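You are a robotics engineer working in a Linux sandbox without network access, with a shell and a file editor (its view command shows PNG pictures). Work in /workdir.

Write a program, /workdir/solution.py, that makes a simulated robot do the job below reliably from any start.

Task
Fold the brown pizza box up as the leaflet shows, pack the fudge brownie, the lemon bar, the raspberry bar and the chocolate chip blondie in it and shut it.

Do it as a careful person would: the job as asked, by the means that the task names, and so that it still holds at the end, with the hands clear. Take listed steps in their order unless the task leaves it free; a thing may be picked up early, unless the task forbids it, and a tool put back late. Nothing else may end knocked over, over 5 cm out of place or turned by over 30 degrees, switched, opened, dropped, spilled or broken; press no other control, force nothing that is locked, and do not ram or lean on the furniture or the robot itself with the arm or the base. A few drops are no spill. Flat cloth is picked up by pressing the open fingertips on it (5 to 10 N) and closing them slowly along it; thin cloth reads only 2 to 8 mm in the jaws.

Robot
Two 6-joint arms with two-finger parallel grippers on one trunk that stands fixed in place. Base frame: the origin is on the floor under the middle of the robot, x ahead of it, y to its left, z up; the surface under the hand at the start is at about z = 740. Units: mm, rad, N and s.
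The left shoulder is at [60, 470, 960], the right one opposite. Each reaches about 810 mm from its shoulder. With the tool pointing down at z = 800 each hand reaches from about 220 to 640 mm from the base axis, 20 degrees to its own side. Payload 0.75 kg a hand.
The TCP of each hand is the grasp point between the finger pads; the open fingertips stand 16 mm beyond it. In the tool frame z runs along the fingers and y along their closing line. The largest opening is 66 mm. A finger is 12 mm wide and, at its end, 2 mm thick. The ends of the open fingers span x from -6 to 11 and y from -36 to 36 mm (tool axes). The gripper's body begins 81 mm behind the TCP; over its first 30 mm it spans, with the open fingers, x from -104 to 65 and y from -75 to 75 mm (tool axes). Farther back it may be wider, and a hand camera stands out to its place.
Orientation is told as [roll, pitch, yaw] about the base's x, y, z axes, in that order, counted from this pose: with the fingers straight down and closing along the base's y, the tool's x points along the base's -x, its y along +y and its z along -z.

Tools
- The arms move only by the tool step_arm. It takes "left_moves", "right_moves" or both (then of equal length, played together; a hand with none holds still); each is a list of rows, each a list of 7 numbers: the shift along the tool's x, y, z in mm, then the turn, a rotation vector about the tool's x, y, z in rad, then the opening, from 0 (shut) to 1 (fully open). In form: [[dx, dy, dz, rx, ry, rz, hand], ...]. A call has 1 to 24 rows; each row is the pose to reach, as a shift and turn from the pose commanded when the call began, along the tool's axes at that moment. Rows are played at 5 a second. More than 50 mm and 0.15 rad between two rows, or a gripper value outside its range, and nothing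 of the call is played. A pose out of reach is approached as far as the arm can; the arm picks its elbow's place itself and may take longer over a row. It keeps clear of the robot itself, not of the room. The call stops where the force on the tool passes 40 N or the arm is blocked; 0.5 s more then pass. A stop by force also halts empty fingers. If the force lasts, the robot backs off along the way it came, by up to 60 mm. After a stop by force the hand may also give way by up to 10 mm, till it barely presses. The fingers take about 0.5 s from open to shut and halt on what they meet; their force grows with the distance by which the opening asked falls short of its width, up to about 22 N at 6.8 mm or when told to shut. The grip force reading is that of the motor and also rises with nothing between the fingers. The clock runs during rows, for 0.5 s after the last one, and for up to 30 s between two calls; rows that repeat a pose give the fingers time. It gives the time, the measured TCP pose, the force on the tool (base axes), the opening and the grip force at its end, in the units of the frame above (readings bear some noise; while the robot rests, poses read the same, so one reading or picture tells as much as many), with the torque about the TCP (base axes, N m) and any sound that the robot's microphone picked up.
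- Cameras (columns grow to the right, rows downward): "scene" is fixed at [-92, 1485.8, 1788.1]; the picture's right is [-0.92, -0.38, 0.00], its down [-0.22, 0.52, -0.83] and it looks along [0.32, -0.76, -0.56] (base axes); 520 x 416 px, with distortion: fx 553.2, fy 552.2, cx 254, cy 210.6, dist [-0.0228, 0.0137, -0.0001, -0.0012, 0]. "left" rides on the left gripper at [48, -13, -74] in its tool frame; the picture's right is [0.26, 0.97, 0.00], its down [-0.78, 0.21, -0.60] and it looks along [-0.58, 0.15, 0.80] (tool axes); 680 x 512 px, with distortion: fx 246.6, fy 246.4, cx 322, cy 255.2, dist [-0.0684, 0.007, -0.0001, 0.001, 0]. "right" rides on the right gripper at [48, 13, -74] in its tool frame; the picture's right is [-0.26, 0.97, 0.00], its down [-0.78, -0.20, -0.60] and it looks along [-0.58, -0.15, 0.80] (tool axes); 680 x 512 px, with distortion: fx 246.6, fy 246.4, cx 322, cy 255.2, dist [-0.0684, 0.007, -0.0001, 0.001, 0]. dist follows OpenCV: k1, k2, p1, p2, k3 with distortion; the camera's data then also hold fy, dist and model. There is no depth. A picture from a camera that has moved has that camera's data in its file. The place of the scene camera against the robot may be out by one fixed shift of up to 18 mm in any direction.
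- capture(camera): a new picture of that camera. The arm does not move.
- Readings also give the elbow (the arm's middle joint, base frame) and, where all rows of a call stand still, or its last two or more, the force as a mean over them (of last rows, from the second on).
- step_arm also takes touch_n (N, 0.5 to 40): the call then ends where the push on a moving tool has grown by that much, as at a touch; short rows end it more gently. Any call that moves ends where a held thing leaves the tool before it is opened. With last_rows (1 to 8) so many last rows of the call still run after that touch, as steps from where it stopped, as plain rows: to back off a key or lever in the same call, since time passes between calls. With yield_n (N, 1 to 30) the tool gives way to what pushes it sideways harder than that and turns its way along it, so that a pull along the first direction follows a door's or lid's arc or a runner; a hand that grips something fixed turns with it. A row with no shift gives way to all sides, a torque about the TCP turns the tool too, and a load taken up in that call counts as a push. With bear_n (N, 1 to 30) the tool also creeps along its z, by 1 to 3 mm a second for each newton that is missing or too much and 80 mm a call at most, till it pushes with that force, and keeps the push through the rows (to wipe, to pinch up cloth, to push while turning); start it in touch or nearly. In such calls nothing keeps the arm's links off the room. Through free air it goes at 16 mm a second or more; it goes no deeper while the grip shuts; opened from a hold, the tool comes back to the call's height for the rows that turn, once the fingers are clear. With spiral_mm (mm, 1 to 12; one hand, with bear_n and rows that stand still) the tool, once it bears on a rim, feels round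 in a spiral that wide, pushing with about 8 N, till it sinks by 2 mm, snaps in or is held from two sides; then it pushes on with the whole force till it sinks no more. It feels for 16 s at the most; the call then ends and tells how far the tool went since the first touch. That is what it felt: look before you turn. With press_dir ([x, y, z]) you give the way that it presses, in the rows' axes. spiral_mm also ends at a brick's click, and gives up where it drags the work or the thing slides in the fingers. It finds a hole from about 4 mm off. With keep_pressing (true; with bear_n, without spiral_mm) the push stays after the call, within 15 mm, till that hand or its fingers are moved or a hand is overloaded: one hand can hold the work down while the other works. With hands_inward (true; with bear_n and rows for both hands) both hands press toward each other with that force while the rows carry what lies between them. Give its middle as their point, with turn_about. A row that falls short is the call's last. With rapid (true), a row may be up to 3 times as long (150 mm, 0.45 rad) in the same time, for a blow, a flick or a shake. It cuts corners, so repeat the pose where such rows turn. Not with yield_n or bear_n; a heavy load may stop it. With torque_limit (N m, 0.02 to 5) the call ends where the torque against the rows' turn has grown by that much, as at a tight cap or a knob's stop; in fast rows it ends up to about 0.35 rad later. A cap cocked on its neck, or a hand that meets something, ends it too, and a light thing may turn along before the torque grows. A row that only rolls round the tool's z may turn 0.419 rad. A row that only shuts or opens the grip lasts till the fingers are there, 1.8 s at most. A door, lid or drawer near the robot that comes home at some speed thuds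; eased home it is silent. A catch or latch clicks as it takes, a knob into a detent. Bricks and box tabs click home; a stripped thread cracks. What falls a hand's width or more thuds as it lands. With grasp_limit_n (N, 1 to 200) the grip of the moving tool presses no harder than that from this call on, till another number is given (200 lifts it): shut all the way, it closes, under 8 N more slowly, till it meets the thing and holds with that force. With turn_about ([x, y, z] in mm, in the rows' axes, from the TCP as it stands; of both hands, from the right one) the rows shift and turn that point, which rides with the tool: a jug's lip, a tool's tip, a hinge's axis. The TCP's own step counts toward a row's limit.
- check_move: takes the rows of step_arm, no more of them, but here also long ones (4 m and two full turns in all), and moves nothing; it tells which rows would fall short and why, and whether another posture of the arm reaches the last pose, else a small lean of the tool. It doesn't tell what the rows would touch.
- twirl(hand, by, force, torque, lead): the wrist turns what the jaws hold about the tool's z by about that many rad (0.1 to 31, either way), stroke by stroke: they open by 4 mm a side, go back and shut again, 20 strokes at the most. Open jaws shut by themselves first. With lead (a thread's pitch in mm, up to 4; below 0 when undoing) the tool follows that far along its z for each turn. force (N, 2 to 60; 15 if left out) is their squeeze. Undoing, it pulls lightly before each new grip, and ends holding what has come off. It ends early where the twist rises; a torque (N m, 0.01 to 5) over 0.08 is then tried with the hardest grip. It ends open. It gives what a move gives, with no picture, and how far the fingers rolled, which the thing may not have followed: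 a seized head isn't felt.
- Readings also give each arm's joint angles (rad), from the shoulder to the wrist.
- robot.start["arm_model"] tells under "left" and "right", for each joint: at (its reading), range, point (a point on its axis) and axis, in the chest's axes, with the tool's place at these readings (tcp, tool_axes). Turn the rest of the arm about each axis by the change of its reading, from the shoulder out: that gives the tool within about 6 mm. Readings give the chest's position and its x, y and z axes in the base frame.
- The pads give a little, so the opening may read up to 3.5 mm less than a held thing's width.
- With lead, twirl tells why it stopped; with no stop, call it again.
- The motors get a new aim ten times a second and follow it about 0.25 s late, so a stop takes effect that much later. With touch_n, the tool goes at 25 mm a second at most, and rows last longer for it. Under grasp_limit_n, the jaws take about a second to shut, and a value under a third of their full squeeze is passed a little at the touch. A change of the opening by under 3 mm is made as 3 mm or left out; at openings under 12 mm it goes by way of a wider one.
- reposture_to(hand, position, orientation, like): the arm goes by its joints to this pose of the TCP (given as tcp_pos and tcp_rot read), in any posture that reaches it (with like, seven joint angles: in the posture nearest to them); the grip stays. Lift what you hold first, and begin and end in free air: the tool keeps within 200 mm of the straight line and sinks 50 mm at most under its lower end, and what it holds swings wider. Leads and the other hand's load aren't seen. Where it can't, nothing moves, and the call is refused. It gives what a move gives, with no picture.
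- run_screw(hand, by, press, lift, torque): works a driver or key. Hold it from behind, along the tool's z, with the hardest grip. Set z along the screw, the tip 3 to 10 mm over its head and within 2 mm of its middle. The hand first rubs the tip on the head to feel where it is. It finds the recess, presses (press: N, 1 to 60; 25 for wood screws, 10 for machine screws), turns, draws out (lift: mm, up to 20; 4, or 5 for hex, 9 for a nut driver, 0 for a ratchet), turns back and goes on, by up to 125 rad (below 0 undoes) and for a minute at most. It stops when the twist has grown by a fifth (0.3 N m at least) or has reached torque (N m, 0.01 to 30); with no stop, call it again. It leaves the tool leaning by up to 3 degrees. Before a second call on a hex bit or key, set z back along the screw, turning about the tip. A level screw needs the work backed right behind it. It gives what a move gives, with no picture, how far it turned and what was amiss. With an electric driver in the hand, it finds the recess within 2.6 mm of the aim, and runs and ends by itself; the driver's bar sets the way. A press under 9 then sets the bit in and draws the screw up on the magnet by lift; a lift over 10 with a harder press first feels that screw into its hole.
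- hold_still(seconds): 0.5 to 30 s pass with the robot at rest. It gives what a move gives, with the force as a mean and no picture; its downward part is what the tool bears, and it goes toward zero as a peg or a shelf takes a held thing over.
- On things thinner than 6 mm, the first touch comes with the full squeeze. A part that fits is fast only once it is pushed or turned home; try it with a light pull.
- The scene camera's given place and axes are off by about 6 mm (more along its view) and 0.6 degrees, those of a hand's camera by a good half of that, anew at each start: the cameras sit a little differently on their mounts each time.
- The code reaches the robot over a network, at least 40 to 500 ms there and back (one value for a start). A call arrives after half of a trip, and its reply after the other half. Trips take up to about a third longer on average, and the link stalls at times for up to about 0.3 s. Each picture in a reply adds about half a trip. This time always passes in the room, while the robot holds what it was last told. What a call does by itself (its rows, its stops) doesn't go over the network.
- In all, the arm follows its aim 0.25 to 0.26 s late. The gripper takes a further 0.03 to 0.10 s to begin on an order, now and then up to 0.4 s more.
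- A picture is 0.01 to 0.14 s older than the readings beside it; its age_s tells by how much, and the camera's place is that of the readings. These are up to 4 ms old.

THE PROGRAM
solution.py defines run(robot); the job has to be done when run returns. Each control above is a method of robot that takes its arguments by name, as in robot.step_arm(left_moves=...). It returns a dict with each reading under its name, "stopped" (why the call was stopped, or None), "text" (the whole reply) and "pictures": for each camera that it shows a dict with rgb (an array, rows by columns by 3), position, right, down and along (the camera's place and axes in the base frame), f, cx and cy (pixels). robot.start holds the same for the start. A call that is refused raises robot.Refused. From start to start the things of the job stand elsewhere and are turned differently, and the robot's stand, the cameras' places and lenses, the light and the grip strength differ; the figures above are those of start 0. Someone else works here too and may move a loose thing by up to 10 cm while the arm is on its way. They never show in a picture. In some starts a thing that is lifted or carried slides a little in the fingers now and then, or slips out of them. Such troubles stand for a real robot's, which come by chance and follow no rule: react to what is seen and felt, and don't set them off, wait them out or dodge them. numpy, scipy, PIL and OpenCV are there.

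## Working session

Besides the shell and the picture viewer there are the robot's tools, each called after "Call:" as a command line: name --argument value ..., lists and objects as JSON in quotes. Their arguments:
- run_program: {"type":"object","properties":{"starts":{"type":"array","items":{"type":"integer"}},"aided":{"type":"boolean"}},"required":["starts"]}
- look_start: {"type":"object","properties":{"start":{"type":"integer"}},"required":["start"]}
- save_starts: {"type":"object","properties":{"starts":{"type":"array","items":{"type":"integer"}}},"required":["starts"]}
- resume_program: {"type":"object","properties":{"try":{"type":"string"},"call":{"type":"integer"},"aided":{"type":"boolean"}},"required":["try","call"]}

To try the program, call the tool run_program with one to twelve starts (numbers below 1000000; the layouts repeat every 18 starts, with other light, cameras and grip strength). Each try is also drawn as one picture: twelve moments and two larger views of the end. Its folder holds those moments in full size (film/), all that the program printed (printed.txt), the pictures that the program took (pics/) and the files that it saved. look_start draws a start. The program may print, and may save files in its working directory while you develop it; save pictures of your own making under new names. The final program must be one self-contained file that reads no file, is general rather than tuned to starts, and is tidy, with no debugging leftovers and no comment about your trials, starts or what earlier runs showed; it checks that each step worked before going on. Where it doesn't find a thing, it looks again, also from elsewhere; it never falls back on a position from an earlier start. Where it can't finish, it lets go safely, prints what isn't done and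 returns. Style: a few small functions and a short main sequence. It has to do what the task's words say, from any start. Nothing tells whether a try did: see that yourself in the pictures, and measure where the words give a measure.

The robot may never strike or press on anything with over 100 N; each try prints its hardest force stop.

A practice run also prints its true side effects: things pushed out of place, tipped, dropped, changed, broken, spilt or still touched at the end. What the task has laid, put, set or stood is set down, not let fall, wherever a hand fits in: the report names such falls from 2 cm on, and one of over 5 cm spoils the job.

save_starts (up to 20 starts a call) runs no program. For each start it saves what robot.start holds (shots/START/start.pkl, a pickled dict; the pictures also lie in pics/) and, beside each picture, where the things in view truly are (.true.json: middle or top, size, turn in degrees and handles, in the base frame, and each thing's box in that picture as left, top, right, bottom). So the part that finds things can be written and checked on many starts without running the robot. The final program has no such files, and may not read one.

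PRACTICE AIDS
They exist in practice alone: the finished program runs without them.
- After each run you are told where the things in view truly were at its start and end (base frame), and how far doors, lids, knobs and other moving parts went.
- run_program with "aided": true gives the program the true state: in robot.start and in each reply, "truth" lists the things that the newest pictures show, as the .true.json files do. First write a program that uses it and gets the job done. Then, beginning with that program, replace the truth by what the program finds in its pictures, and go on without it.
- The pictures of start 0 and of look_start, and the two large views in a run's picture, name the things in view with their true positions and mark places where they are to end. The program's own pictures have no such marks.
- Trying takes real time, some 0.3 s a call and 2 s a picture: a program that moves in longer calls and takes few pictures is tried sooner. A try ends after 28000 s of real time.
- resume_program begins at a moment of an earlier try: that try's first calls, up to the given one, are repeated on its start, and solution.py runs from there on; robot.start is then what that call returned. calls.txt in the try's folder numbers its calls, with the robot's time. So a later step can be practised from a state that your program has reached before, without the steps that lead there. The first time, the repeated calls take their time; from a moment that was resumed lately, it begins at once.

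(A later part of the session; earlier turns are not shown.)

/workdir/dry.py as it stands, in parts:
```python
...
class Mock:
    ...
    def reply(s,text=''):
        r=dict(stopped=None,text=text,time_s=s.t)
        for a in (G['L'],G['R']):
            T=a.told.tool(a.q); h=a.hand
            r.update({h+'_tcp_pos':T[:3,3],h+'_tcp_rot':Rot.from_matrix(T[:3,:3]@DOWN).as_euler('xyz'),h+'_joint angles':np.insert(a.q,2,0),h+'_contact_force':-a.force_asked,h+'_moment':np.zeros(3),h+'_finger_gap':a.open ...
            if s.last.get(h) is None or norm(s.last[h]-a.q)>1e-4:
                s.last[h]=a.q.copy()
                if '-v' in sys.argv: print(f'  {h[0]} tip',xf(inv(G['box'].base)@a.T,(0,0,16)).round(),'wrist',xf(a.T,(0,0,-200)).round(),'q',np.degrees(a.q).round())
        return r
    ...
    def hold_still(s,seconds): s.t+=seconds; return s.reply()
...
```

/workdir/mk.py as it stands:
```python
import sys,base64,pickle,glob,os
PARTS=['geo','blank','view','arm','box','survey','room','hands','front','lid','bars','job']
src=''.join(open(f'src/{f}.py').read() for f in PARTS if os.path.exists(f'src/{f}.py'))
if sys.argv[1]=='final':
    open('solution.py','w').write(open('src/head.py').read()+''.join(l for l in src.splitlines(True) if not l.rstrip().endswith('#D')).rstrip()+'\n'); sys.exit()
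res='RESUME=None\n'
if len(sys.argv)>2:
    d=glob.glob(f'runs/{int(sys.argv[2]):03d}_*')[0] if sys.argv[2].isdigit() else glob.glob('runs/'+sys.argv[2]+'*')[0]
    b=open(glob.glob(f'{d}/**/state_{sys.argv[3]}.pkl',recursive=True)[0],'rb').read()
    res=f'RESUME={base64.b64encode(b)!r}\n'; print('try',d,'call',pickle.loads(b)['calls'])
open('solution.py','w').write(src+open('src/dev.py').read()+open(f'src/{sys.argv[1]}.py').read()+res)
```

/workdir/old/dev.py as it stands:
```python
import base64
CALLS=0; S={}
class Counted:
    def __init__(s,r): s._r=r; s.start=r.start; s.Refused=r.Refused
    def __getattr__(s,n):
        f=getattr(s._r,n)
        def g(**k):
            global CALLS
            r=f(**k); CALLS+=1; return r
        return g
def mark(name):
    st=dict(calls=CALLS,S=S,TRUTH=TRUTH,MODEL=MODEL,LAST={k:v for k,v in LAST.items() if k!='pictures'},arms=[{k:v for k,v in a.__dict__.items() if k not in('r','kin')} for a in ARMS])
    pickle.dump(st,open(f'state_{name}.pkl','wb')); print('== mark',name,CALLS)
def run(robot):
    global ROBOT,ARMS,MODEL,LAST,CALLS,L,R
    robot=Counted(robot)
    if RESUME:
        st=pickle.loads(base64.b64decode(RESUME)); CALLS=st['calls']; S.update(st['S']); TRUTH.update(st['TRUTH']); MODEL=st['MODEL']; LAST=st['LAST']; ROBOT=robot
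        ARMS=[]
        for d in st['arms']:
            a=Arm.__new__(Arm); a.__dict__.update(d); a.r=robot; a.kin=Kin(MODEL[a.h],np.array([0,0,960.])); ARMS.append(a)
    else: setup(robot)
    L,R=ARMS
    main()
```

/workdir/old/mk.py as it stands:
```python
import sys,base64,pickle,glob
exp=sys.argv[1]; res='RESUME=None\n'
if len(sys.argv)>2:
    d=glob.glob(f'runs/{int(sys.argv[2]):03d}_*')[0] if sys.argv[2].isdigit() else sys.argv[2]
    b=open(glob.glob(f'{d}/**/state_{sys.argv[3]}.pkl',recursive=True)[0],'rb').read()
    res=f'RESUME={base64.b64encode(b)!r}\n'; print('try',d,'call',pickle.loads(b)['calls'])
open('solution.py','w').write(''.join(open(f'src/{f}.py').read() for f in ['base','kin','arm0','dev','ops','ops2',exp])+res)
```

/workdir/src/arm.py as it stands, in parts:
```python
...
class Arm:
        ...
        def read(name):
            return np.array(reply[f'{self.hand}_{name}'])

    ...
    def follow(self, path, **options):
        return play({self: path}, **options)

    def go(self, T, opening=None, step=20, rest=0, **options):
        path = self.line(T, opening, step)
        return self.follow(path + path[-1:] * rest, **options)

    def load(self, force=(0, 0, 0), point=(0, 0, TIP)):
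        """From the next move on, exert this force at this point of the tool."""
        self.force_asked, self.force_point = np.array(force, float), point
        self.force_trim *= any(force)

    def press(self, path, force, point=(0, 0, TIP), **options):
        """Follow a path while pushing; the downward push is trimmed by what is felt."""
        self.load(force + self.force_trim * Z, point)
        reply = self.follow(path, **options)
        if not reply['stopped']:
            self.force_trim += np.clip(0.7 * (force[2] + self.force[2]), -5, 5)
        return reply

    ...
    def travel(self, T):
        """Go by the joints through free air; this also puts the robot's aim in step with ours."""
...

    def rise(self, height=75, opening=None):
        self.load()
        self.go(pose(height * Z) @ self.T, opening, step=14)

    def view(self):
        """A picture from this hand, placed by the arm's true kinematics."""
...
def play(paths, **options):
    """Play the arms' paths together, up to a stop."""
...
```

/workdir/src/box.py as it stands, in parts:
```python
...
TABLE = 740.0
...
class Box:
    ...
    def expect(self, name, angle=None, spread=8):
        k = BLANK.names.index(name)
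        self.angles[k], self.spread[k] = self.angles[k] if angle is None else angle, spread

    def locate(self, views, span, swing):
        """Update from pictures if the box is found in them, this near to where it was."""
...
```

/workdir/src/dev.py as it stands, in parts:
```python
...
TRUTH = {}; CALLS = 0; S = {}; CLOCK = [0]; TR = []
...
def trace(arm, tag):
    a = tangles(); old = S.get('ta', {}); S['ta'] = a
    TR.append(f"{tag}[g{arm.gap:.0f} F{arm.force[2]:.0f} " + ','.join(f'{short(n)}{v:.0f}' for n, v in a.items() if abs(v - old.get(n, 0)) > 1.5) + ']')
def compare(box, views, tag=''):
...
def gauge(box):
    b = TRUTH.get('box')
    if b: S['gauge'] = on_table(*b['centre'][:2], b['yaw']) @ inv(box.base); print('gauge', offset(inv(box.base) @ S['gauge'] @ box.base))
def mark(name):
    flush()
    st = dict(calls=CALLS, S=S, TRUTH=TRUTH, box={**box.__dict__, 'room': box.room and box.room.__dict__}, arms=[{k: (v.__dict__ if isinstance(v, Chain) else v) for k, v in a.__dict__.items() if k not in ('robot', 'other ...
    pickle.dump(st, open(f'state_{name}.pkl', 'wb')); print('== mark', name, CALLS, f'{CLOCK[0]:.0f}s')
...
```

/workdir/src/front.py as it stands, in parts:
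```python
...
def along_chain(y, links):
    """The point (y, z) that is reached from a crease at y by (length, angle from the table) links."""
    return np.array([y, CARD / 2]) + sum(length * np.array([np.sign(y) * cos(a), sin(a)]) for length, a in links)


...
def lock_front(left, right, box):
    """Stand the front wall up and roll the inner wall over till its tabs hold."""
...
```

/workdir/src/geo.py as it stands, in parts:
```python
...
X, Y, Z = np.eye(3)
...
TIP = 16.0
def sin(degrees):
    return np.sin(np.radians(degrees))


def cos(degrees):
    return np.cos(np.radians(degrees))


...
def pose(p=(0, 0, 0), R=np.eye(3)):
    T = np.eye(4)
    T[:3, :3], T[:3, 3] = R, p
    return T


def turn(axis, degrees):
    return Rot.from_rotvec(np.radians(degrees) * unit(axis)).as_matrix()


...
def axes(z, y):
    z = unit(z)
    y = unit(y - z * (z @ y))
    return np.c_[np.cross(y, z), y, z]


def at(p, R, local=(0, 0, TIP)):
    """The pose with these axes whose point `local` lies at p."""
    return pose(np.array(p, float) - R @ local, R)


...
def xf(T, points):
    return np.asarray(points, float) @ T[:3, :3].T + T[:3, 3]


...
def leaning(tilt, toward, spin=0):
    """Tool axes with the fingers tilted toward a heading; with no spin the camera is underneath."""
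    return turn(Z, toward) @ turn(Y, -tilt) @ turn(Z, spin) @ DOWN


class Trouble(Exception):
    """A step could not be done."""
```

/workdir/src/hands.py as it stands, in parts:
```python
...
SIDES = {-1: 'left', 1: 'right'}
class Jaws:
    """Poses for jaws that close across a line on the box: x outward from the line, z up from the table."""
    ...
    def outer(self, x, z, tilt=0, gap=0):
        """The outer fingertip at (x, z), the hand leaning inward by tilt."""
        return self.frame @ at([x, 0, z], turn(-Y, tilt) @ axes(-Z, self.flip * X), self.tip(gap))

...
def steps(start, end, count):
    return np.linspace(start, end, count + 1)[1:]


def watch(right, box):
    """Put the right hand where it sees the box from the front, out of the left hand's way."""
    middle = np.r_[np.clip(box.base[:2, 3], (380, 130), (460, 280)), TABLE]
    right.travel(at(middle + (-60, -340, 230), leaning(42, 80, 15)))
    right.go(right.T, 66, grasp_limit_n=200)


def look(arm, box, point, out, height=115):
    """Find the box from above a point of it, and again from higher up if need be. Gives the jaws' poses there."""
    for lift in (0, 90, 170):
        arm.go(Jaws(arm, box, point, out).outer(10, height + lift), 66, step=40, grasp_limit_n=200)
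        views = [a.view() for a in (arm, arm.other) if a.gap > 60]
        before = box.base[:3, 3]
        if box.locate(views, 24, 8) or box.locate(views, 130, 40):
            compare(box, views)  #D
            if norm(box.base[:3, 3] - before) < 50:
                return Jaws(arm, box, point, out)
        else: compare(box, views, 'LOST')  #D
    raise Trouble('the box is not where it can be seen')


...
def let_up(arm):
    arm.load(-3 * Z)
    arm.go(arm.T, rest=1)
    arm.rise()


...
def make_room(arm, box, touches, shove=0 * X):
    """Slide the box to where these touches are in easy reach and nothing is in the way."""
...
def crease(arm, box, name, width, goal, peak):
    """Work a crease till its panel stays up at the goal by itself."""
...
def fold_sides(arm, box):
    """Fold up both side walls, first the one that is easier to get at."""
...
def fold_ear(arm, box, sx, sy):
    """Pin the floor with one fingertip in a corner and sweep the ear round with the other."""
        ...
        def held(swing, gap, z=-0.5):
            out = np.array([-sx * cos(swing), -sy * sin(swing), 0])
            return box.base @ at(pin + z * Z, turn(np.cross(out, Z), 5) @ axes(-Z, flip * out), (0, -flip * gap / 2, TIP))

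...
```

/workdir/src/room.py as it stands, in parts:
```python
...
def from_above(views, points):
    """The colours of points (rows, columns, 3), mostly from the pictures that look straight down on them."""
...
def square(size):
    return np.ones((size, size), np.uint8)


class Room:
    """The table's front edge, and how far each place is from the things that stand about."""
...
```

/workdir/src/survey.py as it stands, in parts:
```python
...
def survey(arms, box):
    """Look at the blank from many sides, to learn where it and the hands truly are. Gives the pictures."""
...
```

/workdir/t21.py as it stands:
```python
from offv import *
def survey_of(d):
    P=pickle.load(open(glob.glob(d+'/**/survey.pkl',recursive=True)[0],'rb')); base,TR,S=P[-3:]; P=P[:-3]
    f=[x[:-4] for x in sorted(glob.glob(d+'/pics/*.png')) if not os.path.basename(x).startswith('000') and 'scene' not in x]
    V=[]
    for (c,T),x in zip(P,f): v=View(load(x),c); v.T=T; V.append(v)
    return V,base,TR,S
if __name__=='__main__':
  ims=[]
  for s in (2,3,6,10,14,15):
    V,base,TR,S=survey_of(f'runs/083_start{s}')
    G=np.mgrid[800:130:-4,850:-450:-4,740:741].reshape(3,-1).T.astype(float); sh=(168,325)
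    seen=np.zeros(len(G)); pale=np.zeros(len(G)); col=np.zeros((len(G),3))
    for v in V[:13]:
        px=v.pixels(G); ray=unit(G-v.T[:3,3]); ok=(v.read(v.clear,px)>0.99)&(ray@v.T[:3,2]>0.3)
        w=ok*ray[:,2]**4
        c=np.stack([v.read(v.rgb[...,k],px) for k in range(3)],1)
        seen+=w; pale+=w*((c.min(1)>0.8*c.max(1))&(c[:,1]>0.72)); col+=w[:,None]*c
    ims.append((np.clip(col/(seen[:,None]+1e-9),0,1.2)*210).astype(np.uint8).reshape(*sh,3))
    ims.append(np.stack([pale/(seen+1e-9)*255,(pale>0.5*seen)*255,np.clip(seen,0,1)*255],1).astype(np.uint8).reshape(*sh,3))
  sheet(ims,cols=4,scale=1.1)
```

View /workdir/v/a.png

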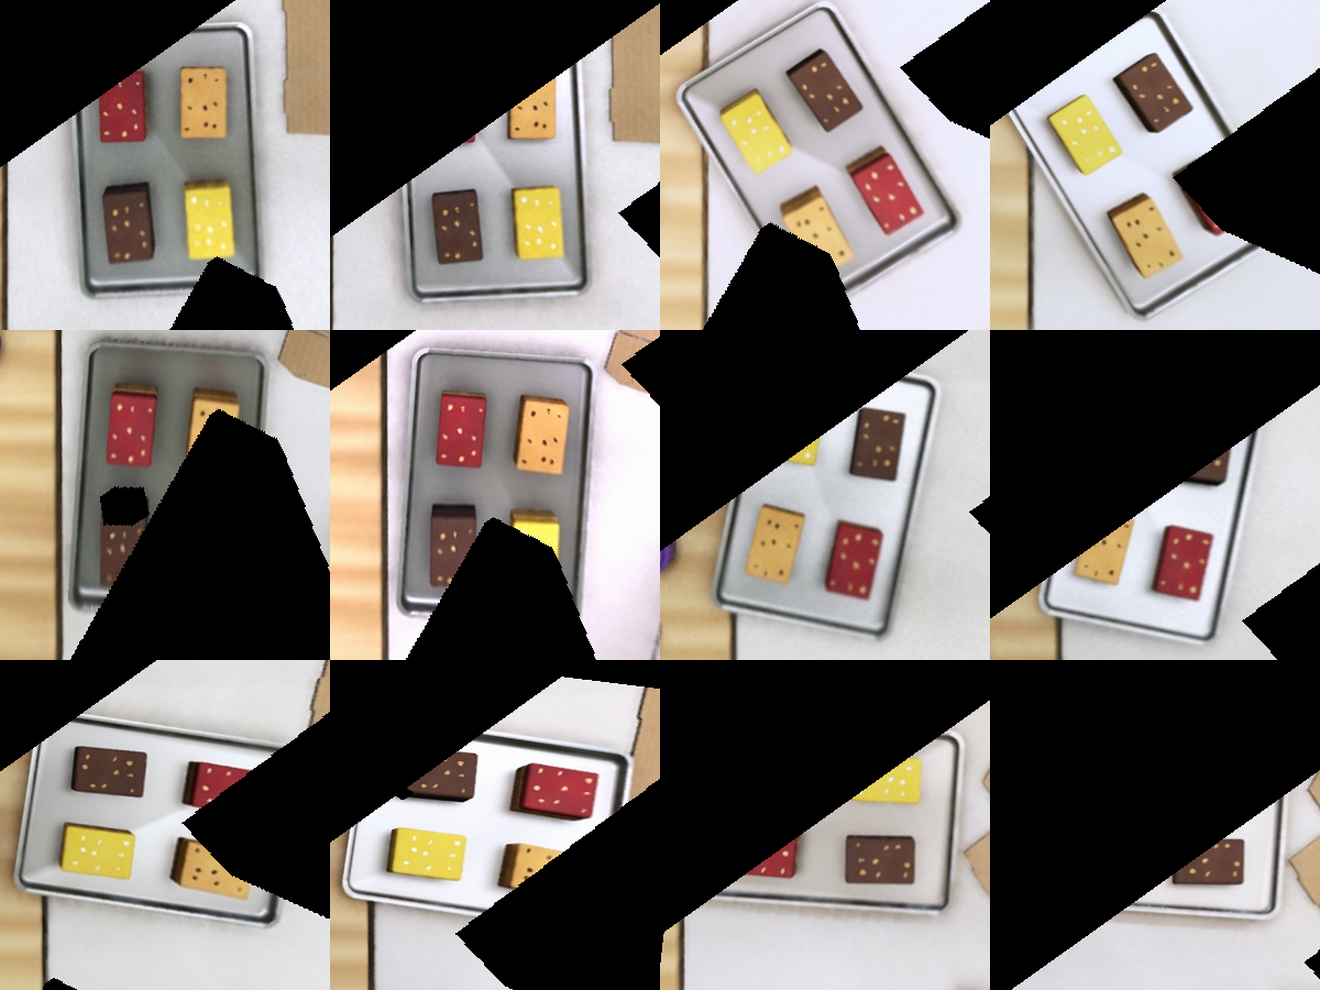

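```bash
cd /workdir; cat > src/lid.py <<'E'
# ---------------------------------------------------------------- the back wall and the lid
PIN = leaning(70, 60)
PINNED = np.array([-91.4, -35, 54.5])


def lid_point(back, lid, along, flap=0, on_flap=0):
    """A point just off the outside of the lid, or of its flap, for these crease angles."""
    last = back + lid + flap
    return np.r_[0, along_chain(96.7, [(53, back), (along, back + lid), (on_flap, last), (1.5, last - 90)])]


def pitched(tilt):
    """Tool axes with the fingers one above the other, leaning toward the lid, or the front for a tilt below 0."""
    return axes([0, sin(tilt), -cos(tilt)], Y)


def lid_needs(left, right):
    return [(right, PINNED, PIN[:, 2]), (right, (0, -101, 42), pitched(54)[:, 2]), (right, (0, -80, 90), pitched(62)[:, 2]),
            (left, (-30, 240, 20), -Z), (left, (40, -40, 10), -Z)]


def pin_wall(right, box):
    """Hold the box down by the top of its left wall, with the side of the shut fingers."""
    def over(height):
        return box.base @ at(PINNED + height * Z, PIN, (15, 0, 0))

    right.go(right.T, 0)
    right.travel(over(70) @ pose(-40 * Z))
    right.go(over(8), step=14)
    right.go(over(0), step=3)
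    for weight in (8, 15, 18):
        right.press([(over(-1), 0)] * 3, -weight * Z, (15, 0, 0))
    trace(right, 'pin')  #D


def lift_by_wing(left, box):
    """Lift the lid by its left wing, which breaks the back crease."""
    def holding(back, height=0):
        point = along_chain(96.7, [(143, back), (29, back + 90)])
        return box.base @ at([-85.6, *point] + height * Z, turn(X, back / 2) @ axes(-Z, X), (0, 0, 8))

    left.go(pose(60 * Z) @ left.T, 40)
    left.travel(holding(0, 80))
    left.go(holding(0), step=12)
    left.go(holding(0), 0, rest=6, grasp_limit_n=8)
    left.follow([(holding(back), 0) for back in steps(0, 72, 18)])
    trace(left, 'lifted')  #D
    left.robot.hold_still(seconds=10)
    left.follow([(holding(back), 0) for back in steps(72, 36, 9)])
    left.go(left.T, 26, rest=2)
    left.go(left.T @ pose(-80 * Z), step=14)
    box.expect('back', 22, 12)
    box.expect('lid', 0, 3)


def push_lid(left, box):
    """Push the lid's far edge over till the back wall stands and the lid's crease gives."""
    def behind(back, lid):
        edge = lid_point(back, lid, 183)
        return box.base @ at(edge + (0, max(9, 2.5 - 22 * cos(back + lid) / sin(back + lid)), -22), pitched(0))

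    def sweep(*keys):
        for start, end in zip(keys, keys[1:]):
            left.follow([(behind(*key), 0) for key in steps(start, end, 14)])
            trace(left, f'b{end[0]}')  #D

    first = box['back'], box['lid']
    ready = pose(45 * box.base[:3, 1]) @ behind(*first)
    left.go(pose((TABLE + 300 - left.T[2, 3]) * Z) @ left.T, 0, step=40, grasp_limit_n=200)
    left.travel(pose((TABLE + 300 - ready[2, 3]) * Z) @ ready)
    left.go(ready)
    sweep(first, (60, 4), (90, 10), (90, 38))
    left.robot.hold_still(seconds=10)
    sweep((90, 38), (80, 15), (32, 10))
    left.rise(150)
    box.expect('back', 42, 10)
    box.expect('lid', 17, 8)


def raise_lid(left, right, box):
    """Fold the back wall and the lid up as far as they stay by themselves."""
    for _ in range(3):
        make_room(left, box, lid_needs(left, right))
        look(left, box, [-40, 120, 0], -X, 150)
        pin_wall(right, box)
        if box['back'] < 15:
            lift_by_wing(left, box)
            look(left, box, [0, 130, 0], -X, 230)
        if box['back'] > 15:
            push_lid(left, box)
        let_up(right)
        watch(right, box)
        look(left, box, [0, 0, 0], -Y, 240)
        if box['back'] > 34:
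            return
    raise Trouble('the back wall does not stay up')


def shut_lid(left, right, box):
    """Tip the lid over with the left hand astride its crease, while the right one stops the box and tucks the flap."""
    def astride(back, lid, tilt):
        return box.base @ at(lid_point(back, lid, 50), pitched(-tilt), (0, -30.5, TIP))

    def poke(point, tilt=62):
        return box.base @ at(point, pitched(tilt), (2, 0, TIP))

    def tip_over(*keys):
        for start, end in zip(keys, keys[1:]):
            left.follow([(astride(*key), 57) for key in steps(start, end, 8)])
            trace(left, f'l{end[1]}')  #D

    first = box['back'], box['lid'], np.interp(box['back'] + box['lid'], (60, 140, 156), (58, 44, 36))
    right.go(right.T, 0)
    right.travel(poke([0, -150, 100], 54))
    right.go(poke([0, -103, 42], 54), step=10)
    away = box.base[:3, 1]
    left.go(pose((TABLE + 320 - left.T[2, 3]) * Z) @ left.T, 57, step=40, grasp_limit_n=200)
    left.travel(box.base @ at([0, 330, 320], pitched(-first[2])))
    left.go(pose(100 * away + 70 * Z) @ astride(*first), step=30)
    left.go(pose(15 * away) @ astride(*first), step=14)
    tip_over(first, *[key for key in ((70, 22, 52), (90, 28, 50), (90, 50, 44)) if key[1] > first[1]], (90, 66, 36))
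    flap = lid_point(90, 66, 182, box['flap'], 23)
    right.go(poke([0, -140, 60], 60), step=14)
    right.go(poke(flap + (0, -45, 12)), step=14)
    right.go(poke(flap + (0, -5, 6)), step=10)
    keys = [(66, box['flap'], 36), (66, 82, 36), (66, 104, 36), (73, 102, 31), (80, 99, 27)]
    for start, end in zip(keys, keys[1:]):
        play({right: [(poke(lid_point(90, lid, 182, flap, 23) - Y), 0) for lid, flap, _ in steps(start, end, 5)],
              left: [(astride(90, lid, tilt), 57) for lid, _, tilt in steps(start, end, 5)]})
        trace(right, f'f{end[1]}')  #D
    right.go(poke([0, -112, 70]), step=5)
    tip_over((90, 80, 27), (90, 90, 22))
    left.robot.hold_still(seconds=20)
    right.go(poke([0, -170, 120]))
    left.go(left.T @ pose(-50 * Z), 66, step=6)
    left.rise(190)
    watch(right, box)


def close_box(left, right, box):
    """Shut the lid, and see that it stays shut with its flap inside."""
    for _ in range(3):
        make_room(left, box, lid_needs(left, right)[1:])
        look(left, box, [0, 0, 0], -Y, 240)
        shut_lid(left, right, box)
        left.robot.hold_still(seconds=10)
        for name, angle, spread in (('back', 87, 5), ('lid', 85, 20), ('flap', 80, 15)):
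            box.expect(name, angle, spread)
        look(left, box, [0, 0, 0], -Y, 240)
        if box['back'] + box['lid'] > 173:
            return
        raise Trouble('once')  #D
    raise Trouble('the lid does not stay shut')


E
cat > src/bars.py <<'E'
# ---------------------------------------------------------------- the bars
# The colour of each one's top against the table's: log(red / green), log(green / blue), log(green).
BARS = {'fudge brownie': (0.33, 0.15, -1.1), 'lemon bar': (0.08, 0.8, 0.05),
        'raspberry bar': (0.98, -0.11, -1.25), 'chocolate chip blondie': (0.2, 0.48, -0.1)}
SLOTS = [(36, -38), (-36, -38), (36, 39), (-36, 39)]
BAR_TOP, BAR_GRIP = TABLE + 22.5, TABLE + 7


def cells(low, high, size, z):
    return np.mgrid[low[0]:high[0]:size, low[1]:high[1]:size, z:z + 1].T[0].swapaxes(0, 1)


def tints(views, grid, blur):
    logs = np.log(cv2.medianBlur((from_above(views, grid).clip(0, 1.27) * 200).astype(np.uint8), blur) / 200 + 0.04)
    return np.dstack([-np.diff(logs), logs[..., 1]])


def fit_rectangle(tint, colour, spread, grid, yaws):
    """Where a bar's top of this colour fits best: (share that fits, middle, heading of its long side)."""
    like = np.exp(-(((tint - colour) / spread) ** 2).sum(2) ** 2 / 4).astype(np.float32)
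    size = grid[1, 0, 0] - grid[0, 0, 0]
    around, fits = cells((-48, -48), (48.1, 48.1), size, 0), []
    for yaw in yaws:
        outside = (abs(around @ turn(Z, yaw))[..., :2] - (32, 21)).max(2)
        top = np.clip(0.5 - outside / size, 0, 1)
        ring = (1 - top) * (outside < 6)
        score = cv2.filter2D(like, -1, top / top.sum() - 0.7 * ring / ring.sum(), borderType=cv2.BORDER_CONSTANT)
        fits.append((score.max(), grid.reshape(-1, 3)[score.argmax()], yaw))
    return max(fits, key=lambda fit: fit[0])


def find_bar(views, name, low, high):
    """A bar's middle and the heading of its long side, between two corners; None if it is not seen there."""
    grid, colour = cells(low, high, 2, BAR_TOP), BARS[name]
    share, middle, yaw = fit_rectangle(tints(views, grid, 5), colour, (0.12 + 0.2 * colour[0], 0.15, 0.45), grid, range(0, 180, 10))
    rough = share  #D
    if share < 0.45:
        return None
    grid = cells(middle - 60, middle + 61, 1, BAR_TOP)
    tint = tints(views, grid, 7)
    colour = np.median(tint[48:73, 48:73], (0, 1))
    share, middle, yaw = fit_rectangle(tint, colour, (0.07 + 0.12 * colour[0], 0.1, 0.17), grid, yaw + np.arange(-12, 13, 1.5))
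    bar_seen(name, middle, yaw, rough, share)  #D
    return (middle, yaw) if share > 0.55 else None


def overlook(left, right, box, round_):
    """Pictures from above of the box and of the table beside it, from other places in each round."""
    shift = 50 * np.array([sin(140 * round_), cos(140 * round_), 0])
    left.travel(at(box.point(0, 0, 270) + shift / 2, leaning(20, -35, 170)))
    left.go(left.T, 66, grasp_limit_n=200)
    views = [left.view()]
    for place in ((560, -170, 960), (480, -240, 1000)):
        right.travel(at(place + shift, leaning(40, 45, 170)))
        right.go(right.T, 66, grasp_limit_n=200)
        views.append(right.view())
    if not (box.locate(views, 24, 8) or box.locate(views, 130, 40)):
        look(left, box, [0, 0, 0], -Y, 240)
    compare(box, views)  #D
    return views


def gripping(middle, toward, tilt, height=0):
    return at([*middle[:2], BAR_GRIP + 11 * sin(tilt) + height], leaning(tilt, toward))


def best_grip(arm, middle, yaw, tilts):
    """The easiest way to take a bar across its short side: (strain, heading, tilt)."""
    toward = yaw if cos(yaw - arm.away(middle)) > 0 else yaw + 180
    strains = [arm.strain(np.r_[middle[:2], TABLE + 20][None], leaning(tilt, toward)[None, :, 2])[0] + tilt / 200 for tilt in tilts]
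    return min(strains), toward, tilts[np.argmin(strains)]


def pick(arm, name, middle, toward, tilt):
    """Take a bar lightly, looking again from close by. Gives the heading of the grip, or None if it is not held."""
    arm.travel(gripping(middle, toward, tilt, 40) @ pose(-85 * Z))
    for _ in range(3):
        arm.go(gripping(middle, toward, tilt) @ pose(-95 * Z), 66, step=30)
        found = find_bar([arm.view()], name, middle - 90, middle + 90)
        if not found or norm(found[0] - middle) > 30:
            return None
        shift, middle, toward = norm(found[0] - middle), found[0], toward + (found[1] - toward + 90) % 180 - 90
        if shift < 8:
            break
    arm.go(gripping(middle, toward, tilt) @ pose(-30 * Z), 64)
    arm.go(gripping(middle, toward, tilt), step=6)
    arm.go(arm.T, 0, rest=8, grasp_limit_n=4.5)
    trace(arm, 'grip')  #D
    if 35 < arm.gap < 46:
        return toward
    release(arm)
    return None


def release(arm):
    arm.go(arm.T, min(max(arm.gap + 12, 52), 66), rest=2)
    arm.go(arm.T @ pose(-100 * Z), step=14)


def carry(arm, goal, height):
    """Carry the held bar at this height over a goal and set it down there, unless it slips out on the way."""
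    for T, step in ((pose(height * Z) @ arm.T, 10), (pose(height * Z) @ goal, 18), (pose(6 * Z) @ goal, 10), (goal, 3)):
        arm.go(T, step=step)
        trace(arm, 'carry')  #D
        if arm.gap < 33:
            break
    release(arm)


def handover_spot(views, left, right, box, tilt):
    """A bare place where the right hand can set a bar down and the left one take it: (middle, heading)."""
    grid = cells((box.room.edge, -200), (600, 260), 2, TABLE + 2)
    tint = tints(views, grid, 3)
    bare = (abs(tint[..., :2]).max(2) < 0.15) & (tint[..., 2] > -1.2)
    bare &= tint[..., 2] > cv2.morphologyEx(tint[..., 2], cv2.MORPH_CLOSE, square(7)) - 0.2
    free = 2 * cv2.distanceTransform(np.pad(bare, 1).astype(np.uint8), cv2.DIST_L2, 5)[1:-1:4, 1:-1:4].ravel()
    spots = grid[::4, ::4].reshape(-1, 3)
    from_box = (abs(xf(inv(box.base), spots))[:, :2] - 97).max(1)
    bother = ((52 - free).clip(0) / 5) ** 2 + ((75 - from_box).clip(0) / 10) ** 2 + left.strain(spots + 20 * Z, -Z[None])
    totals = {toward: bother + right.strain(spots + 20 * Z, leaning(tilt, toward)[None, :, 2]) for toward in (20, 40, 60, 80)}
    toward = min(totals, key=lambda toward: totals[toward].min())
    print('   spot', spots[totals[toward].argmin()], toward, round(totals[toward].min(), 1))  #D
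    return spots[totals[toward].argmin()], toward


def is_packed(box, middle, yaw):
    """Whether a bar lies on the floor clear of where the wings and the flap come down."""
    corners = middle + np.array([(32, 21, 0), (32, -21, 0), (-32, 21, 0), (-32, -21, 0)]) @ turn(Z, yaw).T
    return abs(xf(inv(box.base), corners)[:, :2] - 2 * Y[:2]).max() < 80


def move_bar(views, left, right, box, name, place, slot):
    """Put a bar in its slot with the left hand; out of its reach, the right hand brings it nearer instead."""
    strain, toward, tilt = best_grip(left, *place, (0, 8, 15))
    if strain < 3:
        if pick(left, name, place[0], toward, tilt) is not None:
            carry(left, gripping(box.point(*slot, 0), box.yaw - 90, tilt, -1.5), 66)
        left.rise(150)
    else:
        strain, toward, tilt = best_grip(right, *place, (20, 26, 32, 38))
        print('   R grip', name, round(strain, 1), toward, tilt)  #D
        spot, heading_there = handover_spot(views, left, right, box, tilt)
        if pick(right, name, place[0], toward, tilt) is not None:
            carry(right, gripping(spot, heading_there, tilt, -2), 32)
        right.rise(100)


def pack_bars(left, right, box):
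    """Bring the bars into the box one by one, going each time by what is seen."""
    for round_ in range(24):
        views = overlook(left, right, box, round_)
        places = {name: find_bar(views, name, (box.room.edge - 30, -420), (780, 420)) for name in BARS}
        seen = {name: place for name, place in places.items() if place}
        loose = [name for name in seen if not is_packed(box, *seen[name])]
        if len(seen) == len(BARS) and not loose:
            return
        if loose:
            name = min(loose, key=lambda name: best_grip(left, *seen[name], (0, 8, 15))[0])
            others = [place[0] for other, place in seen.items() if other != name]
            slot = max(SLOTS, key=lambda slot: min([norm(box.point(*slot, 22) - other) for other in others] + [68]))
            move_bar(views, left, right, box, name, seen[name], slot)
    raise Trouble('not all the bars are in the box')


E
cat >> src/dev.py <<'E'
def bar_seen(name, middle, yaw, rough, share):
    t = TRUTH.get(name); G = S.get('gauge', np.eye(4)); p = xf(G, middle)
    TR.append(f"{name.split()[-2][:3]}({middle[0]:.0f},{middle[1]:.0f},{yaw:.0f} {rough:.2f}/{share:.2f}" + (f" e{p[0] - t['centre'][0]:.0f},{p[1] - t['centre'][1]:.0f},{(yaw - t['yaw']) % 180 - 90:.0f} z{t['centre'][2]:.0f})" if t else ')'))
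E
cat > t25.py <<'E'
from t21 import *
def bar_seen(name, middle, yaw, rough, share):
    t = TR.get(name); p = xf(S['gauge'], middle)
    print(f"{name.split()[-2][:3]}({rough:.2f}/{share:.2f}" + (f" e{p[0] - t['centre'][0]:.0f},{p[1] - t['centre'][1]:.0f},{(yaw - t['yaw']) % 180 - 90:.0f})" if t else ')'),end=' ')
import offv; offv.bar_seen=bar_seen
for s in (2,3,6,10,14,15):
    V,base,TR,S=survey_of(f'runs/083_start{s}')
    for views in (V[13:],V[13:14],V[:13]):
        t0=time.time(); print(s,len(views),end=' ')
        for n in BARS:
            if not find_bar(views,n,(200,-420),(780,420)): print('NO',n[:4],end=' ')
        print(f'{time.time()-t0:.1f}s')
E
python t25.py
```

```text
2 3 fud(0.90/0.89 e-1,1,-0) lem(0.82/0.79 e-0,0,0) ras(0.78/0.72 e0,0,-0) chi(0.91/0.88 e-0,0,0) 1.6s
2 1 fud(0.86/0.83 e-1,2,1) lem(0.85/0.76 e-0,0,0) ras(0.78/0.72 e0,0,1) chi(0.92/0.89 e-0,0,0) 1.1s
2 13 fud(0.61/0.52 e3,-3,-4) NO fudg lem(0.80/0.71 e1,-1,0) ras(0.74/0.61 e1,0,-0) chi(0.90/0.90 e1,-1,0) 3.7s
3 3 fud(0.89/0.91 e2,-1,0) lem(0.86/0.83 e3,-0,-0) ras(0.80/0.71 e2,-1,0) chi(0.87/0.88 e3,-0,-1) 1.5s
3 1 fud(0.87/0.88 e3,-1,0) lem(0.76/0.61 e2,-0,-0) ras(0.76/0.70 e2,-2,0) chi(0.62/0.67 e2,1,0) 1.0s
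3 13 fud(0.89/0.88 e3,-0,0) NO lemo ras(0.77/0.69 e3,0,2) chi(0.51/0.71 e158,284,44) 3.1s
6 3 fud(0.85/0.84 e-1,-0,-0) lem(0.72/0.66 e-2,-1,-2) ras(0.88/0.81 e-2,-0,0) chi(0.89/0.90 e-1,-0,0) 1.4s
6 1 fud(0.56/0.52 e1,-2,-4) NO fudg NO lemo ras(0.88/0.79 e-3,-0,0) chi(0.52/0.61 e64,-201,-89) 1.0s
6 13 fud(0.84/0.77 e-2,-1,-0) lem(0.79/0.74 e-1,-1,0) ras(0.81/0.67 e-2,-0,1) chi(0.89/0.90 e-1,-1,0) 3.2s
10 3 fud(0.90/0.83 e-0,-1,0) NO lemo ras(0.80/0.67 e0,-0,4) chi(0.87/0.87 e1,-0,0) 1.4s
10 1 fud(0.89/0.82 e-1,-1,0) NO lemo ras(0.81/0.65 e-1,-1,0) chi(0.88/0.87 e0,-0,0) 1.0s
10 13 fud(0.84/0.77 e-0,-0,0) lem(0.81/0.69 e0,-0,-2) ras(0.76/0.53 e-1,1,3) NO rasp chi(0.60/0.55 e-10,3,-0) 3.3s
14 3 fud(0.88/0.89 e3,-1,0) lem(0.79/0.80 e2,0,-0) ras(0.89/0.83 e2,-0,0) chi(0.89/0.89 e1,1,0) 1.5s
14 1 fud(0.88/0.90 e3,-1,0) lem(0.78/0.78 e2,-1,1) NO rasp chi(0.62/0.59 e2,0,-2) 0.9s
14 13 fud(0.88/0.89 e3,-1,0) lem(0.59/0.38 e-7,1,6) NO lemo ras(0.90/0.80 e1,-1,2) chi(0.86/0.88 e2,-1,0) 3.1s
15 3 fud(0.90/0.88 e-2,-1,-0) lem(0.54/0.48 e-1,-0,2) NO lemo NO rasp NO choc 1.3s
15 1 fud(0.91/0.89 e-3,-1,-0) lem(0.54/0.48 e-1,-0,2) NO lemo NO rasp chi(0.51/0.76 e433,-105,-86) 0.9s
15 13 fud(0.87/0.82 e-2,-0,2) lem(0.89/0.81 e-1,-0,2) ras(0.79/0.66 e-3,-1,2) chi(0.90/0.90 e-1,-1,0) 3.3s
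```

```bash
cd /workdir; sed -i 's/if share < 0.45:/if share < 0.6:/; s/if share > 0.55 else None/if share > 0.58 else None/' src/bars.py
cat >> src/lid.py <<'E'
def fold_lid_flaps(left, box):
    """Crease the lid's wings and flap while it still lies flat; the flap less, so that it will wedge the lid shut."""
    for side in ('right', 'left'):
        crease(left, box, side + ' wing', 45, 85, 152)
    crease(left, box, 'flap', 46, 45, 112)


E
cat > src/e1.py <<'E'
def main():
    views=survey((L,R),box); gauge(box); box.room=Room(views,box); pickle.dump([(v.camera,v.T) for v in views]+[box.base,TRUTH,S],open('survey.pkl','wb'))
    watch(R,box); mark('s')
    fold_sides(L,box); mark('sides')
    for sy in (-1,1):
        for sx in SIDES: fold_ear(L,box,sx,sy)
    mark('ears')
    crease(L,box,'inner',52.3,84,146); mark('inner')
    crease(L,box,'front',60,46,94); mark('front')
    lock_front(L,R,box); mark('lock')
    fold_lid_flaps(L,box); mark('flaps')
    raise_lid(L,R,box); mark('lid')
    pack_bars(L,R,box); mark('packed')
    close_box(L,R,box); mark('shut')
E
cat > src/e2.py <<'E'
def main():
    for n,a in {'front':90,'top':90,'inner':90,'left':90,'right':90,'left wing':90,'right wing':90,'flap':58}.items(): box.expect(n,a)
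    raise_lid(L,R,box); mark('lid')
    global find_bar, handover_spot
    P={'lemon bar':(np.array([530.,-45,762]),30)}
    find_bar=lambda v,n,a,b: P.get(n); handover_spot=lambda *a:(np.array([360.,20,742]),60)
    overlook(L,R,box,0)
    move_bar([],L,R,box,'lemon bar',P['lemon bar'],SLOTS[0]); mark('relay')
    P={'lemon bar':(np.array([360.,20,762]),60)}
    overlook(L,R,box,1)
    move_bar([],L,R,box,'lemon bar',P['lemon bar'],SLOTS[0]); mark('placed')
    close_box(L,R,box); mark('shut')
E
sed -i "s/h+'_finger_gap':a.opening/h+'_finger_gap':a.opening or 41/" dry.py
python mk.py e2 097_start3 front; python dry.py -v 2>&1 | cut -c1-110 | awk '{printf "%s%s", $0, (NR%2?" |":"\n")}' | sed 's/  */ /g; s/\.//g' | head -70
```

```text
try runs/097_start3 call 555
 plan 09 3080 [460 170] 1 -1 | l tip [-101 35 115] wrist [ 363 332 1070] q [ 26 7 120 -3 53 -65]
 r tip [ -73 -357 230] wrist [ 375 -202 1131] q [ 40 15 95 39 43 -77] | l tip [-95 35 75] wrist [ 369 332 1030] q [ 25 13 122 -3 46 -65]
 l tip [-95 35 24] wrist [369 332 979] q [ 25 21 123 -3 37 -65] | l tip [-89 35 24] wrist [393 332 979] q [ 24 23 118 -0 44 -69]
 l tip [-97 -94 24] wrist [389 203 979] q [ 40 32 102 1 51 -54] | l tip [-89 35 94] wrist [ 389 203 1049] q [ 40 23 100 1 61 -53]
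 l tip [-101 35 115] wrist [ 358 203 1071] q [ 43 18 104 -3 59 -48] | l tip [-50 120 150] wrist [ 407 289 1106] q [ 29 13 104 -3 64 -62]
 r tip [-100 -50 147] wrist [264 -60 961] q [ 64 39 92 4 -20 -3] | r tip [-81 -18 71] wrist [282 -27 885] q [ 63 54 79 4 -22 -3]
 r tip [-81 -18 63] wrist [282 -27 877] q [ 63 55 78 4 -22 -2] | r tip [-81 -18 62] wrist [282 -27 876] q [ 63 55 78 4 -22 -2]
 l tip [-50 120 210] wrist [ 407 289 1166] q [ 29 9 97 -3 75 -62] | l tip [-86 240 102] wrist [ 369 408 1058] q [ 13 6 125 -3 50 -78]
 l tip [-86 240 22] wrist [369 408 978] q [ 13 18 128 -3 34 -78] | l tip [-86 118 140] wrist [ 375 159 1055] q [ 46 26 94 -27 88 -38]
 l tip [-86 198 101] wrist [ 371 299 1047] q [ 30 13 117 -21 61 -51] | l tip [-86 173 177] wrist [ 372 274 1123] q [ 33 8 108 -18 76 -52]
 l tip [-10 130 230] wrist [ 447 300 1186] q [ 25 14 87 -3 80 -66] | l tip [-10 130 284] wrist [ 447 300 1240] q [ 25 13 78 -3 90 -66]
 l tip [ -0 370 284] wrist [ 452 540 1240] q [ -9 7 85 -3 89 -10] | l tip [ -0 370 66] wrist [ 452 540 1022] q [ -9 22 108 -3 50 -10]
 l tip [ -0 214 189] wrist [ 455 384 1145] q [14 12 97 -3 72 13] | l tip [ -0 75 213] wrist [ 458 245 1169] q [31 21 79 -3 81 30]
 l tip [ -0 5 177] wrist [ 460 175 1133] q [37 31 70 -3 80 36] | l tip [ -0 100 214] wrist [ 458 270 1170] q [28 18 82 -3 80 27]
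 l tip [ -0 288 129] wrist [ 454 458 1085] q [ 3 15 105 -3 60 2] | l tip [ -0 288 279] wrist [ 454 458 1235] q [ 3 7 87 -3 87 2]
 r tip [-81 -18 137] wrist [282 -27 951] q [ 63 45 80 5 -15 -4] | r tip [ -68 -339 230] wrist [ 375 -312 1131] q [ 27 5 110 46 49 -95]
 l tip [ -0 -10 240] wrist [ 460 160 1196] q [39 32 57 -3 93 38] |mark lid 0
 l tip [ 1 25 270] wrist [ 399 237 1213] q [ 36 11 85 -3 64 168] | r tip [ 93 -292 220] wrist [ 462 -218 1125] q [ 32 27 78 14 38 169]
 r tip [ 12 -360 260] wrist [ 382 -288 1165] q [ 30 5 102 17 36 164] | R grip lemon bar 01 30 20
 r tip [ 40 -230 131] wrist [ 441 -96 1074] q [45 42 61 -6 59 17] | r tip [ 37 -232 100] wrist [ 438 -98 1043] q [45 43 65 -7 54 18]
 r tip [ 56 -221 39] wrist [457 -87 982] q [44 53 58 -7 50 18] | r tip [ 65 -217 11] wrist [466 -82 954] q [44 59 53 -7 50 17]
 r tip [ 65 -217 43] wrist [466 -82 986] q [44 56 53 -6 53 17] | r tip [-103 -148 41] wrist [323 -44 984] q [58 43 78 1 40 -2]
 r tip [-103 -148 15] wrist [323 -44 958] q [58 46 78 1 37 -2] | r tip [-103 -148 9] wrist [323 -44 952] q [58 46 78 1 36 -2]
 r tip [-121 -177 103] wrist [ 306 -74 1046] q [58 31 87 1 43 -2] | r tip [-121 -177 203] wrist [ 306 -74 1146] q [58 24 78 0 59 -2]
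mark relay 0 | l tip [ 16 -20 270] wrist [ 416 193 1213] q [ 39 19 74 -4 68 172]
 r tip [ 124 -381 220] wrist [ 494 -306 1125] q [ 21 25 81 24 40 152] | r tip [ 42 -449 260] wrist [ 414 -376 1165] q [ 15 5 103 29 42 143]
 l tip [-103 -148 132] wrist [ 360 20 1088] q [ 57 43 58 -3 80 -65] | l tip [-103 -148 102] wrist [ 360 20 1058] q [ 57 44 60 -3 76 -65]
 l tip [-103 -148 37] wrist [360 20 993] q [ 57 50 64 -3 67 -65] | l tip [-103 -148 7] wrist [360 20 963] q [ 57 53 64 -3 64 -65]
 l tip [-103 -148 73] wrist [ 360 20 1029] q [ 57 47 62 -3 72 -65] | l tip [ 36 -38 71] wrist [ 497 133 1027] q [ 39 49 58 -3 74 -52]
 l tip [ 36 -38 11] wrist [497 133 967] q [ 39 54 59 -3 67 -52] | l tip [ 36 -38 6] wrist [497 133 962] q [ 39 55 59 -3 66 -52]
 l tip [ 36 -38 106] wrist [ 497 133 1062] q [ 39 47 55 -3 79 -52] |TROUBLE the left hand cannot reach [ 497 133 1012]
```

```bash
cd /workdir; python - <<'E'
s=open('src/arm.py').read()
s=s.replace("""    def rise(self, height=75, opening=None):
        self.load()
        self.go(pose(height * Z) @ self.T, opening, step=14)
""","""    def drawn_in(self, T):
        \"\"\"The pose, shifted level toward the shoulder if it is too far out for its height.\"\"\"
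        wrist = xf(T, -200 * Z) - self.true.point[1]
        spare = np.sqrt(592 ** 2 - wrist[2] ** 2) / norm(wrist[:2]) - 1
        return pose(min(spare, 0) * wrist * (1, 1, 0)) @ T

    def rise(self, height=75, opening=None, step=14):
        self.load()
        self.go(self.drawn_in(pose(height * Z) @ self.T), opening, step)
""")
open('src/arm.py','w').write(s)
s=open('src/hands.py').read()
s=s.replace("arm.go(Jaws(arm, box, point, out).outer(10, height + lift), 66, step=40, grasp_limit_n=200)","arm.go(arm.drawn_in(Jaws(arm, box, point, out).outer(10, height + lift)), 66, step=40, grasp_limit_n=200)")
open('src/hands.py','w').write(s)
s=open('src/lid.py').read()
s=s.replace("    left.go(pose(60 * Z) @ left.T, 40)\n","    left.go(left.T, 40)\n")
s=s.replace("left.go(pose((TABLE + 300 - left.T[2, 3]) * Z) @ left.T, 0, step=40, grasp_limit_n=200)","left.rise(TABLE + 300 - left.T[2, 3], 0, 40)")
s=s.replace("left.go(pose((TABLE + 320 - left.T[2, 3]) * Z) @ left.T, 57, step=40, grasp_limit_n=200)","left.rise(TABLE + 320 - left.T[2, 3], 57, 40)")
open('src/lid.py','w').write(s)
s=open('src/bars.py').read()
s=s.replace("left.rise(150)","left.rise(60)").replace("leaning(20, -35, 170)","leaning(25, -35, -170)")
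open('src/bars.py','w').write(s)
E
python mk.py e2 097_start3 front; python dry.py -v 2>&1 | sed -n '/mark placed/,$p' | cut -c1-110 | awk '{printf "%s%s", $0, (NR%2?" |":"\n")}' | sed 's/  */ /g; s/\.//g' | head -70; python mk.py e1
```

```text
try runs/097_start3 call 555
```

```bash
cd /workdir; python mk.py e2 097_start3 front; python dry.py -v 2>&1 | tail -8 | cut -c1-160
```

```text
try runs/097_start3 call 555
  l tip [ -0. 100. 214.] wrist [ 458.  270. 1170.] q [28. 18. 82. -3. 80. 27.]
  l tip [ -0. 288. 129.] wrist [ 454.  458. 1085.] q [  3.  15. 105.  -3.  60.   2.]
  l tip [ -0. 288. 279.] wrist [ 454.  458. 1235.] q [ 3.  7. 87. -3. 87.  2.]
  r tip [-81. -18. 137.] wrist [282. -27. 951.] q [ 63.  45.  80.   5. -15.  -4.]
  r tip [ -68. -339.  230.] wrist [ 375. -312. 1131.] q [ 27.   5. 110.  46.  49. -95.]
  l tip [ -0. -10. 240.] wrist [ 460.  160. 1196.] q [39. 32. 57. -3. 93. 38.]
mark lid 0
TROUBLE the left hand cannot reach [ 454.  199. 1025.]
```

```bash
cd /workdir; python - <<'E'
s=open('src/bars.py').read()
a=s.index("def overlook"); b=s.index("    if not (box.locate")
s=s[:a]+'''def overlook(left, right, box, round_):
    """Pictures from above of the box and of the table beside it, from other places in each round."""
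    shift, views = 40 * np.array([sin(140 * round_), cos(140 * round_), 0]), []
    for arm, place in ((left, box.point(0, 0, 270)), (right, (560, -140, 960)), (right, (480, -240, 1000))):
        arm.travel(arm.drawn_in(at(place + shift, leaning(32, arm.away(place + shift), 160))))
        arm.go(arm.T, 66, grasp_limit_n=200)
        views.append(arm.view())
'''+s[b:]
open('src/bars.py','w').write(s)
E
python mk.py e2 097_start3 front; python dry.py -v 2>&1 | sed -n '/mark placed/,$p' | cut -c1-110 | awk '{printf "%s%s", $0, (NR%2?" |":"\n")}' | sed 's/  */ /g; s/\.//g' | head -70; python mk.py e1
```

```text
try runs/097_start3 call 555
mark placed 0 | l tip [ -0 -10 240] wrist [ 460 160 1196] q [39 32 57 -3 93 38]
 r tip [ 2 -150 100] wrist [ 469 -155 967] q [38 48 73 67 46 -8] | r tip [ 2 -103 42] wrist [ 468 -108 909] q [42 60 60 67 43 -6]
 l tip [ -0 -10 304] wrist [ 460 160 1260] q [ 39 35 39 -3 107 38] | l tip [ -0 330 320] wrist [ 448 683 1174] q [-28 17 83 49 107 -26]
 l tip [ -0 279 123] wrist [450 632 977] q [-22 31 103 50 82 -49] | l tip [ -0 194 53] wrist [452 547 907] q [-10 39 108 61 69 -56]
 l tip [ -0 133 77] wrist [453 473 950] q [ 1 31 110 62 61 -46] | l tip [-0 94 76] wrist [454 430 955] q [ 7 31 109 63 56 -42]
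 l tip [-0 81 66] wrist [455 401 962] q [ 11 31 108 59 51 -35] | l tip [-0 76 58] wrist [455 373 973] q [ 15 30 106 49 46 -24]
 r tip [ 2 -140 60] wrist [ 469 -157 908] q [ 38 54 72 81 46 -22] | r tip [ 2 -134 129] wrist [ 469 -155 970] q [ 38 47 73 78 48 -15]
 r tip [ 2 -94 123] wrist [ 468 -115 964] q [41 53 63 75 46 -8] | r tip [ 2 -84 110] wrist [ 468 -105 951] q [42 56 60 75 45 -8]
 r tip [ 2 -76 106] wrist [468 -97 947] q [43 57 57 74 45 -7] | l tip [-0 75 55] wrist [456 357 980] q [ 17 30 105 42 45 -16]
 r tip [ 2 -82 85] wrist [ 468 -102 926] q [ 42 59 59 77 45 -11] | l tip [-0 75 51] wrist [456 343 983] q [ 19 30 104 36 44 -10]
 r tip [ 2 -85 63] wrist [ 468 -106 904] q [ 42 61 59 79 44 -14] | r tip [ 2 -112 70] wrist [ 469 -133 911] q [ 40 57 67 82 46 -19]
 l tip [-0 75 44] wrist [456 326 985] q [ 21 30 102 28 43 -2] | r tip [ 2 -170 120] wrist [ 470 -191 961] q [ 35 45 80 81 50 -22]
 l tip [-0 94 91] wrist [ 456 345 1031] q [ 19 24 103 25 50 0] | l tip [ -0 94 281] wrist [ 456 345 1221] q [19 11 83 18 79 15]
 r tip [ -68 -339 230] wrist [ 375 -312 1131] q [ 27 5 110 46 49 -95] | l tip [ -0 -10 240] wrist [ 460 160 1196] q [39 32 57 -3 93 38]
TROUBLE once |
```

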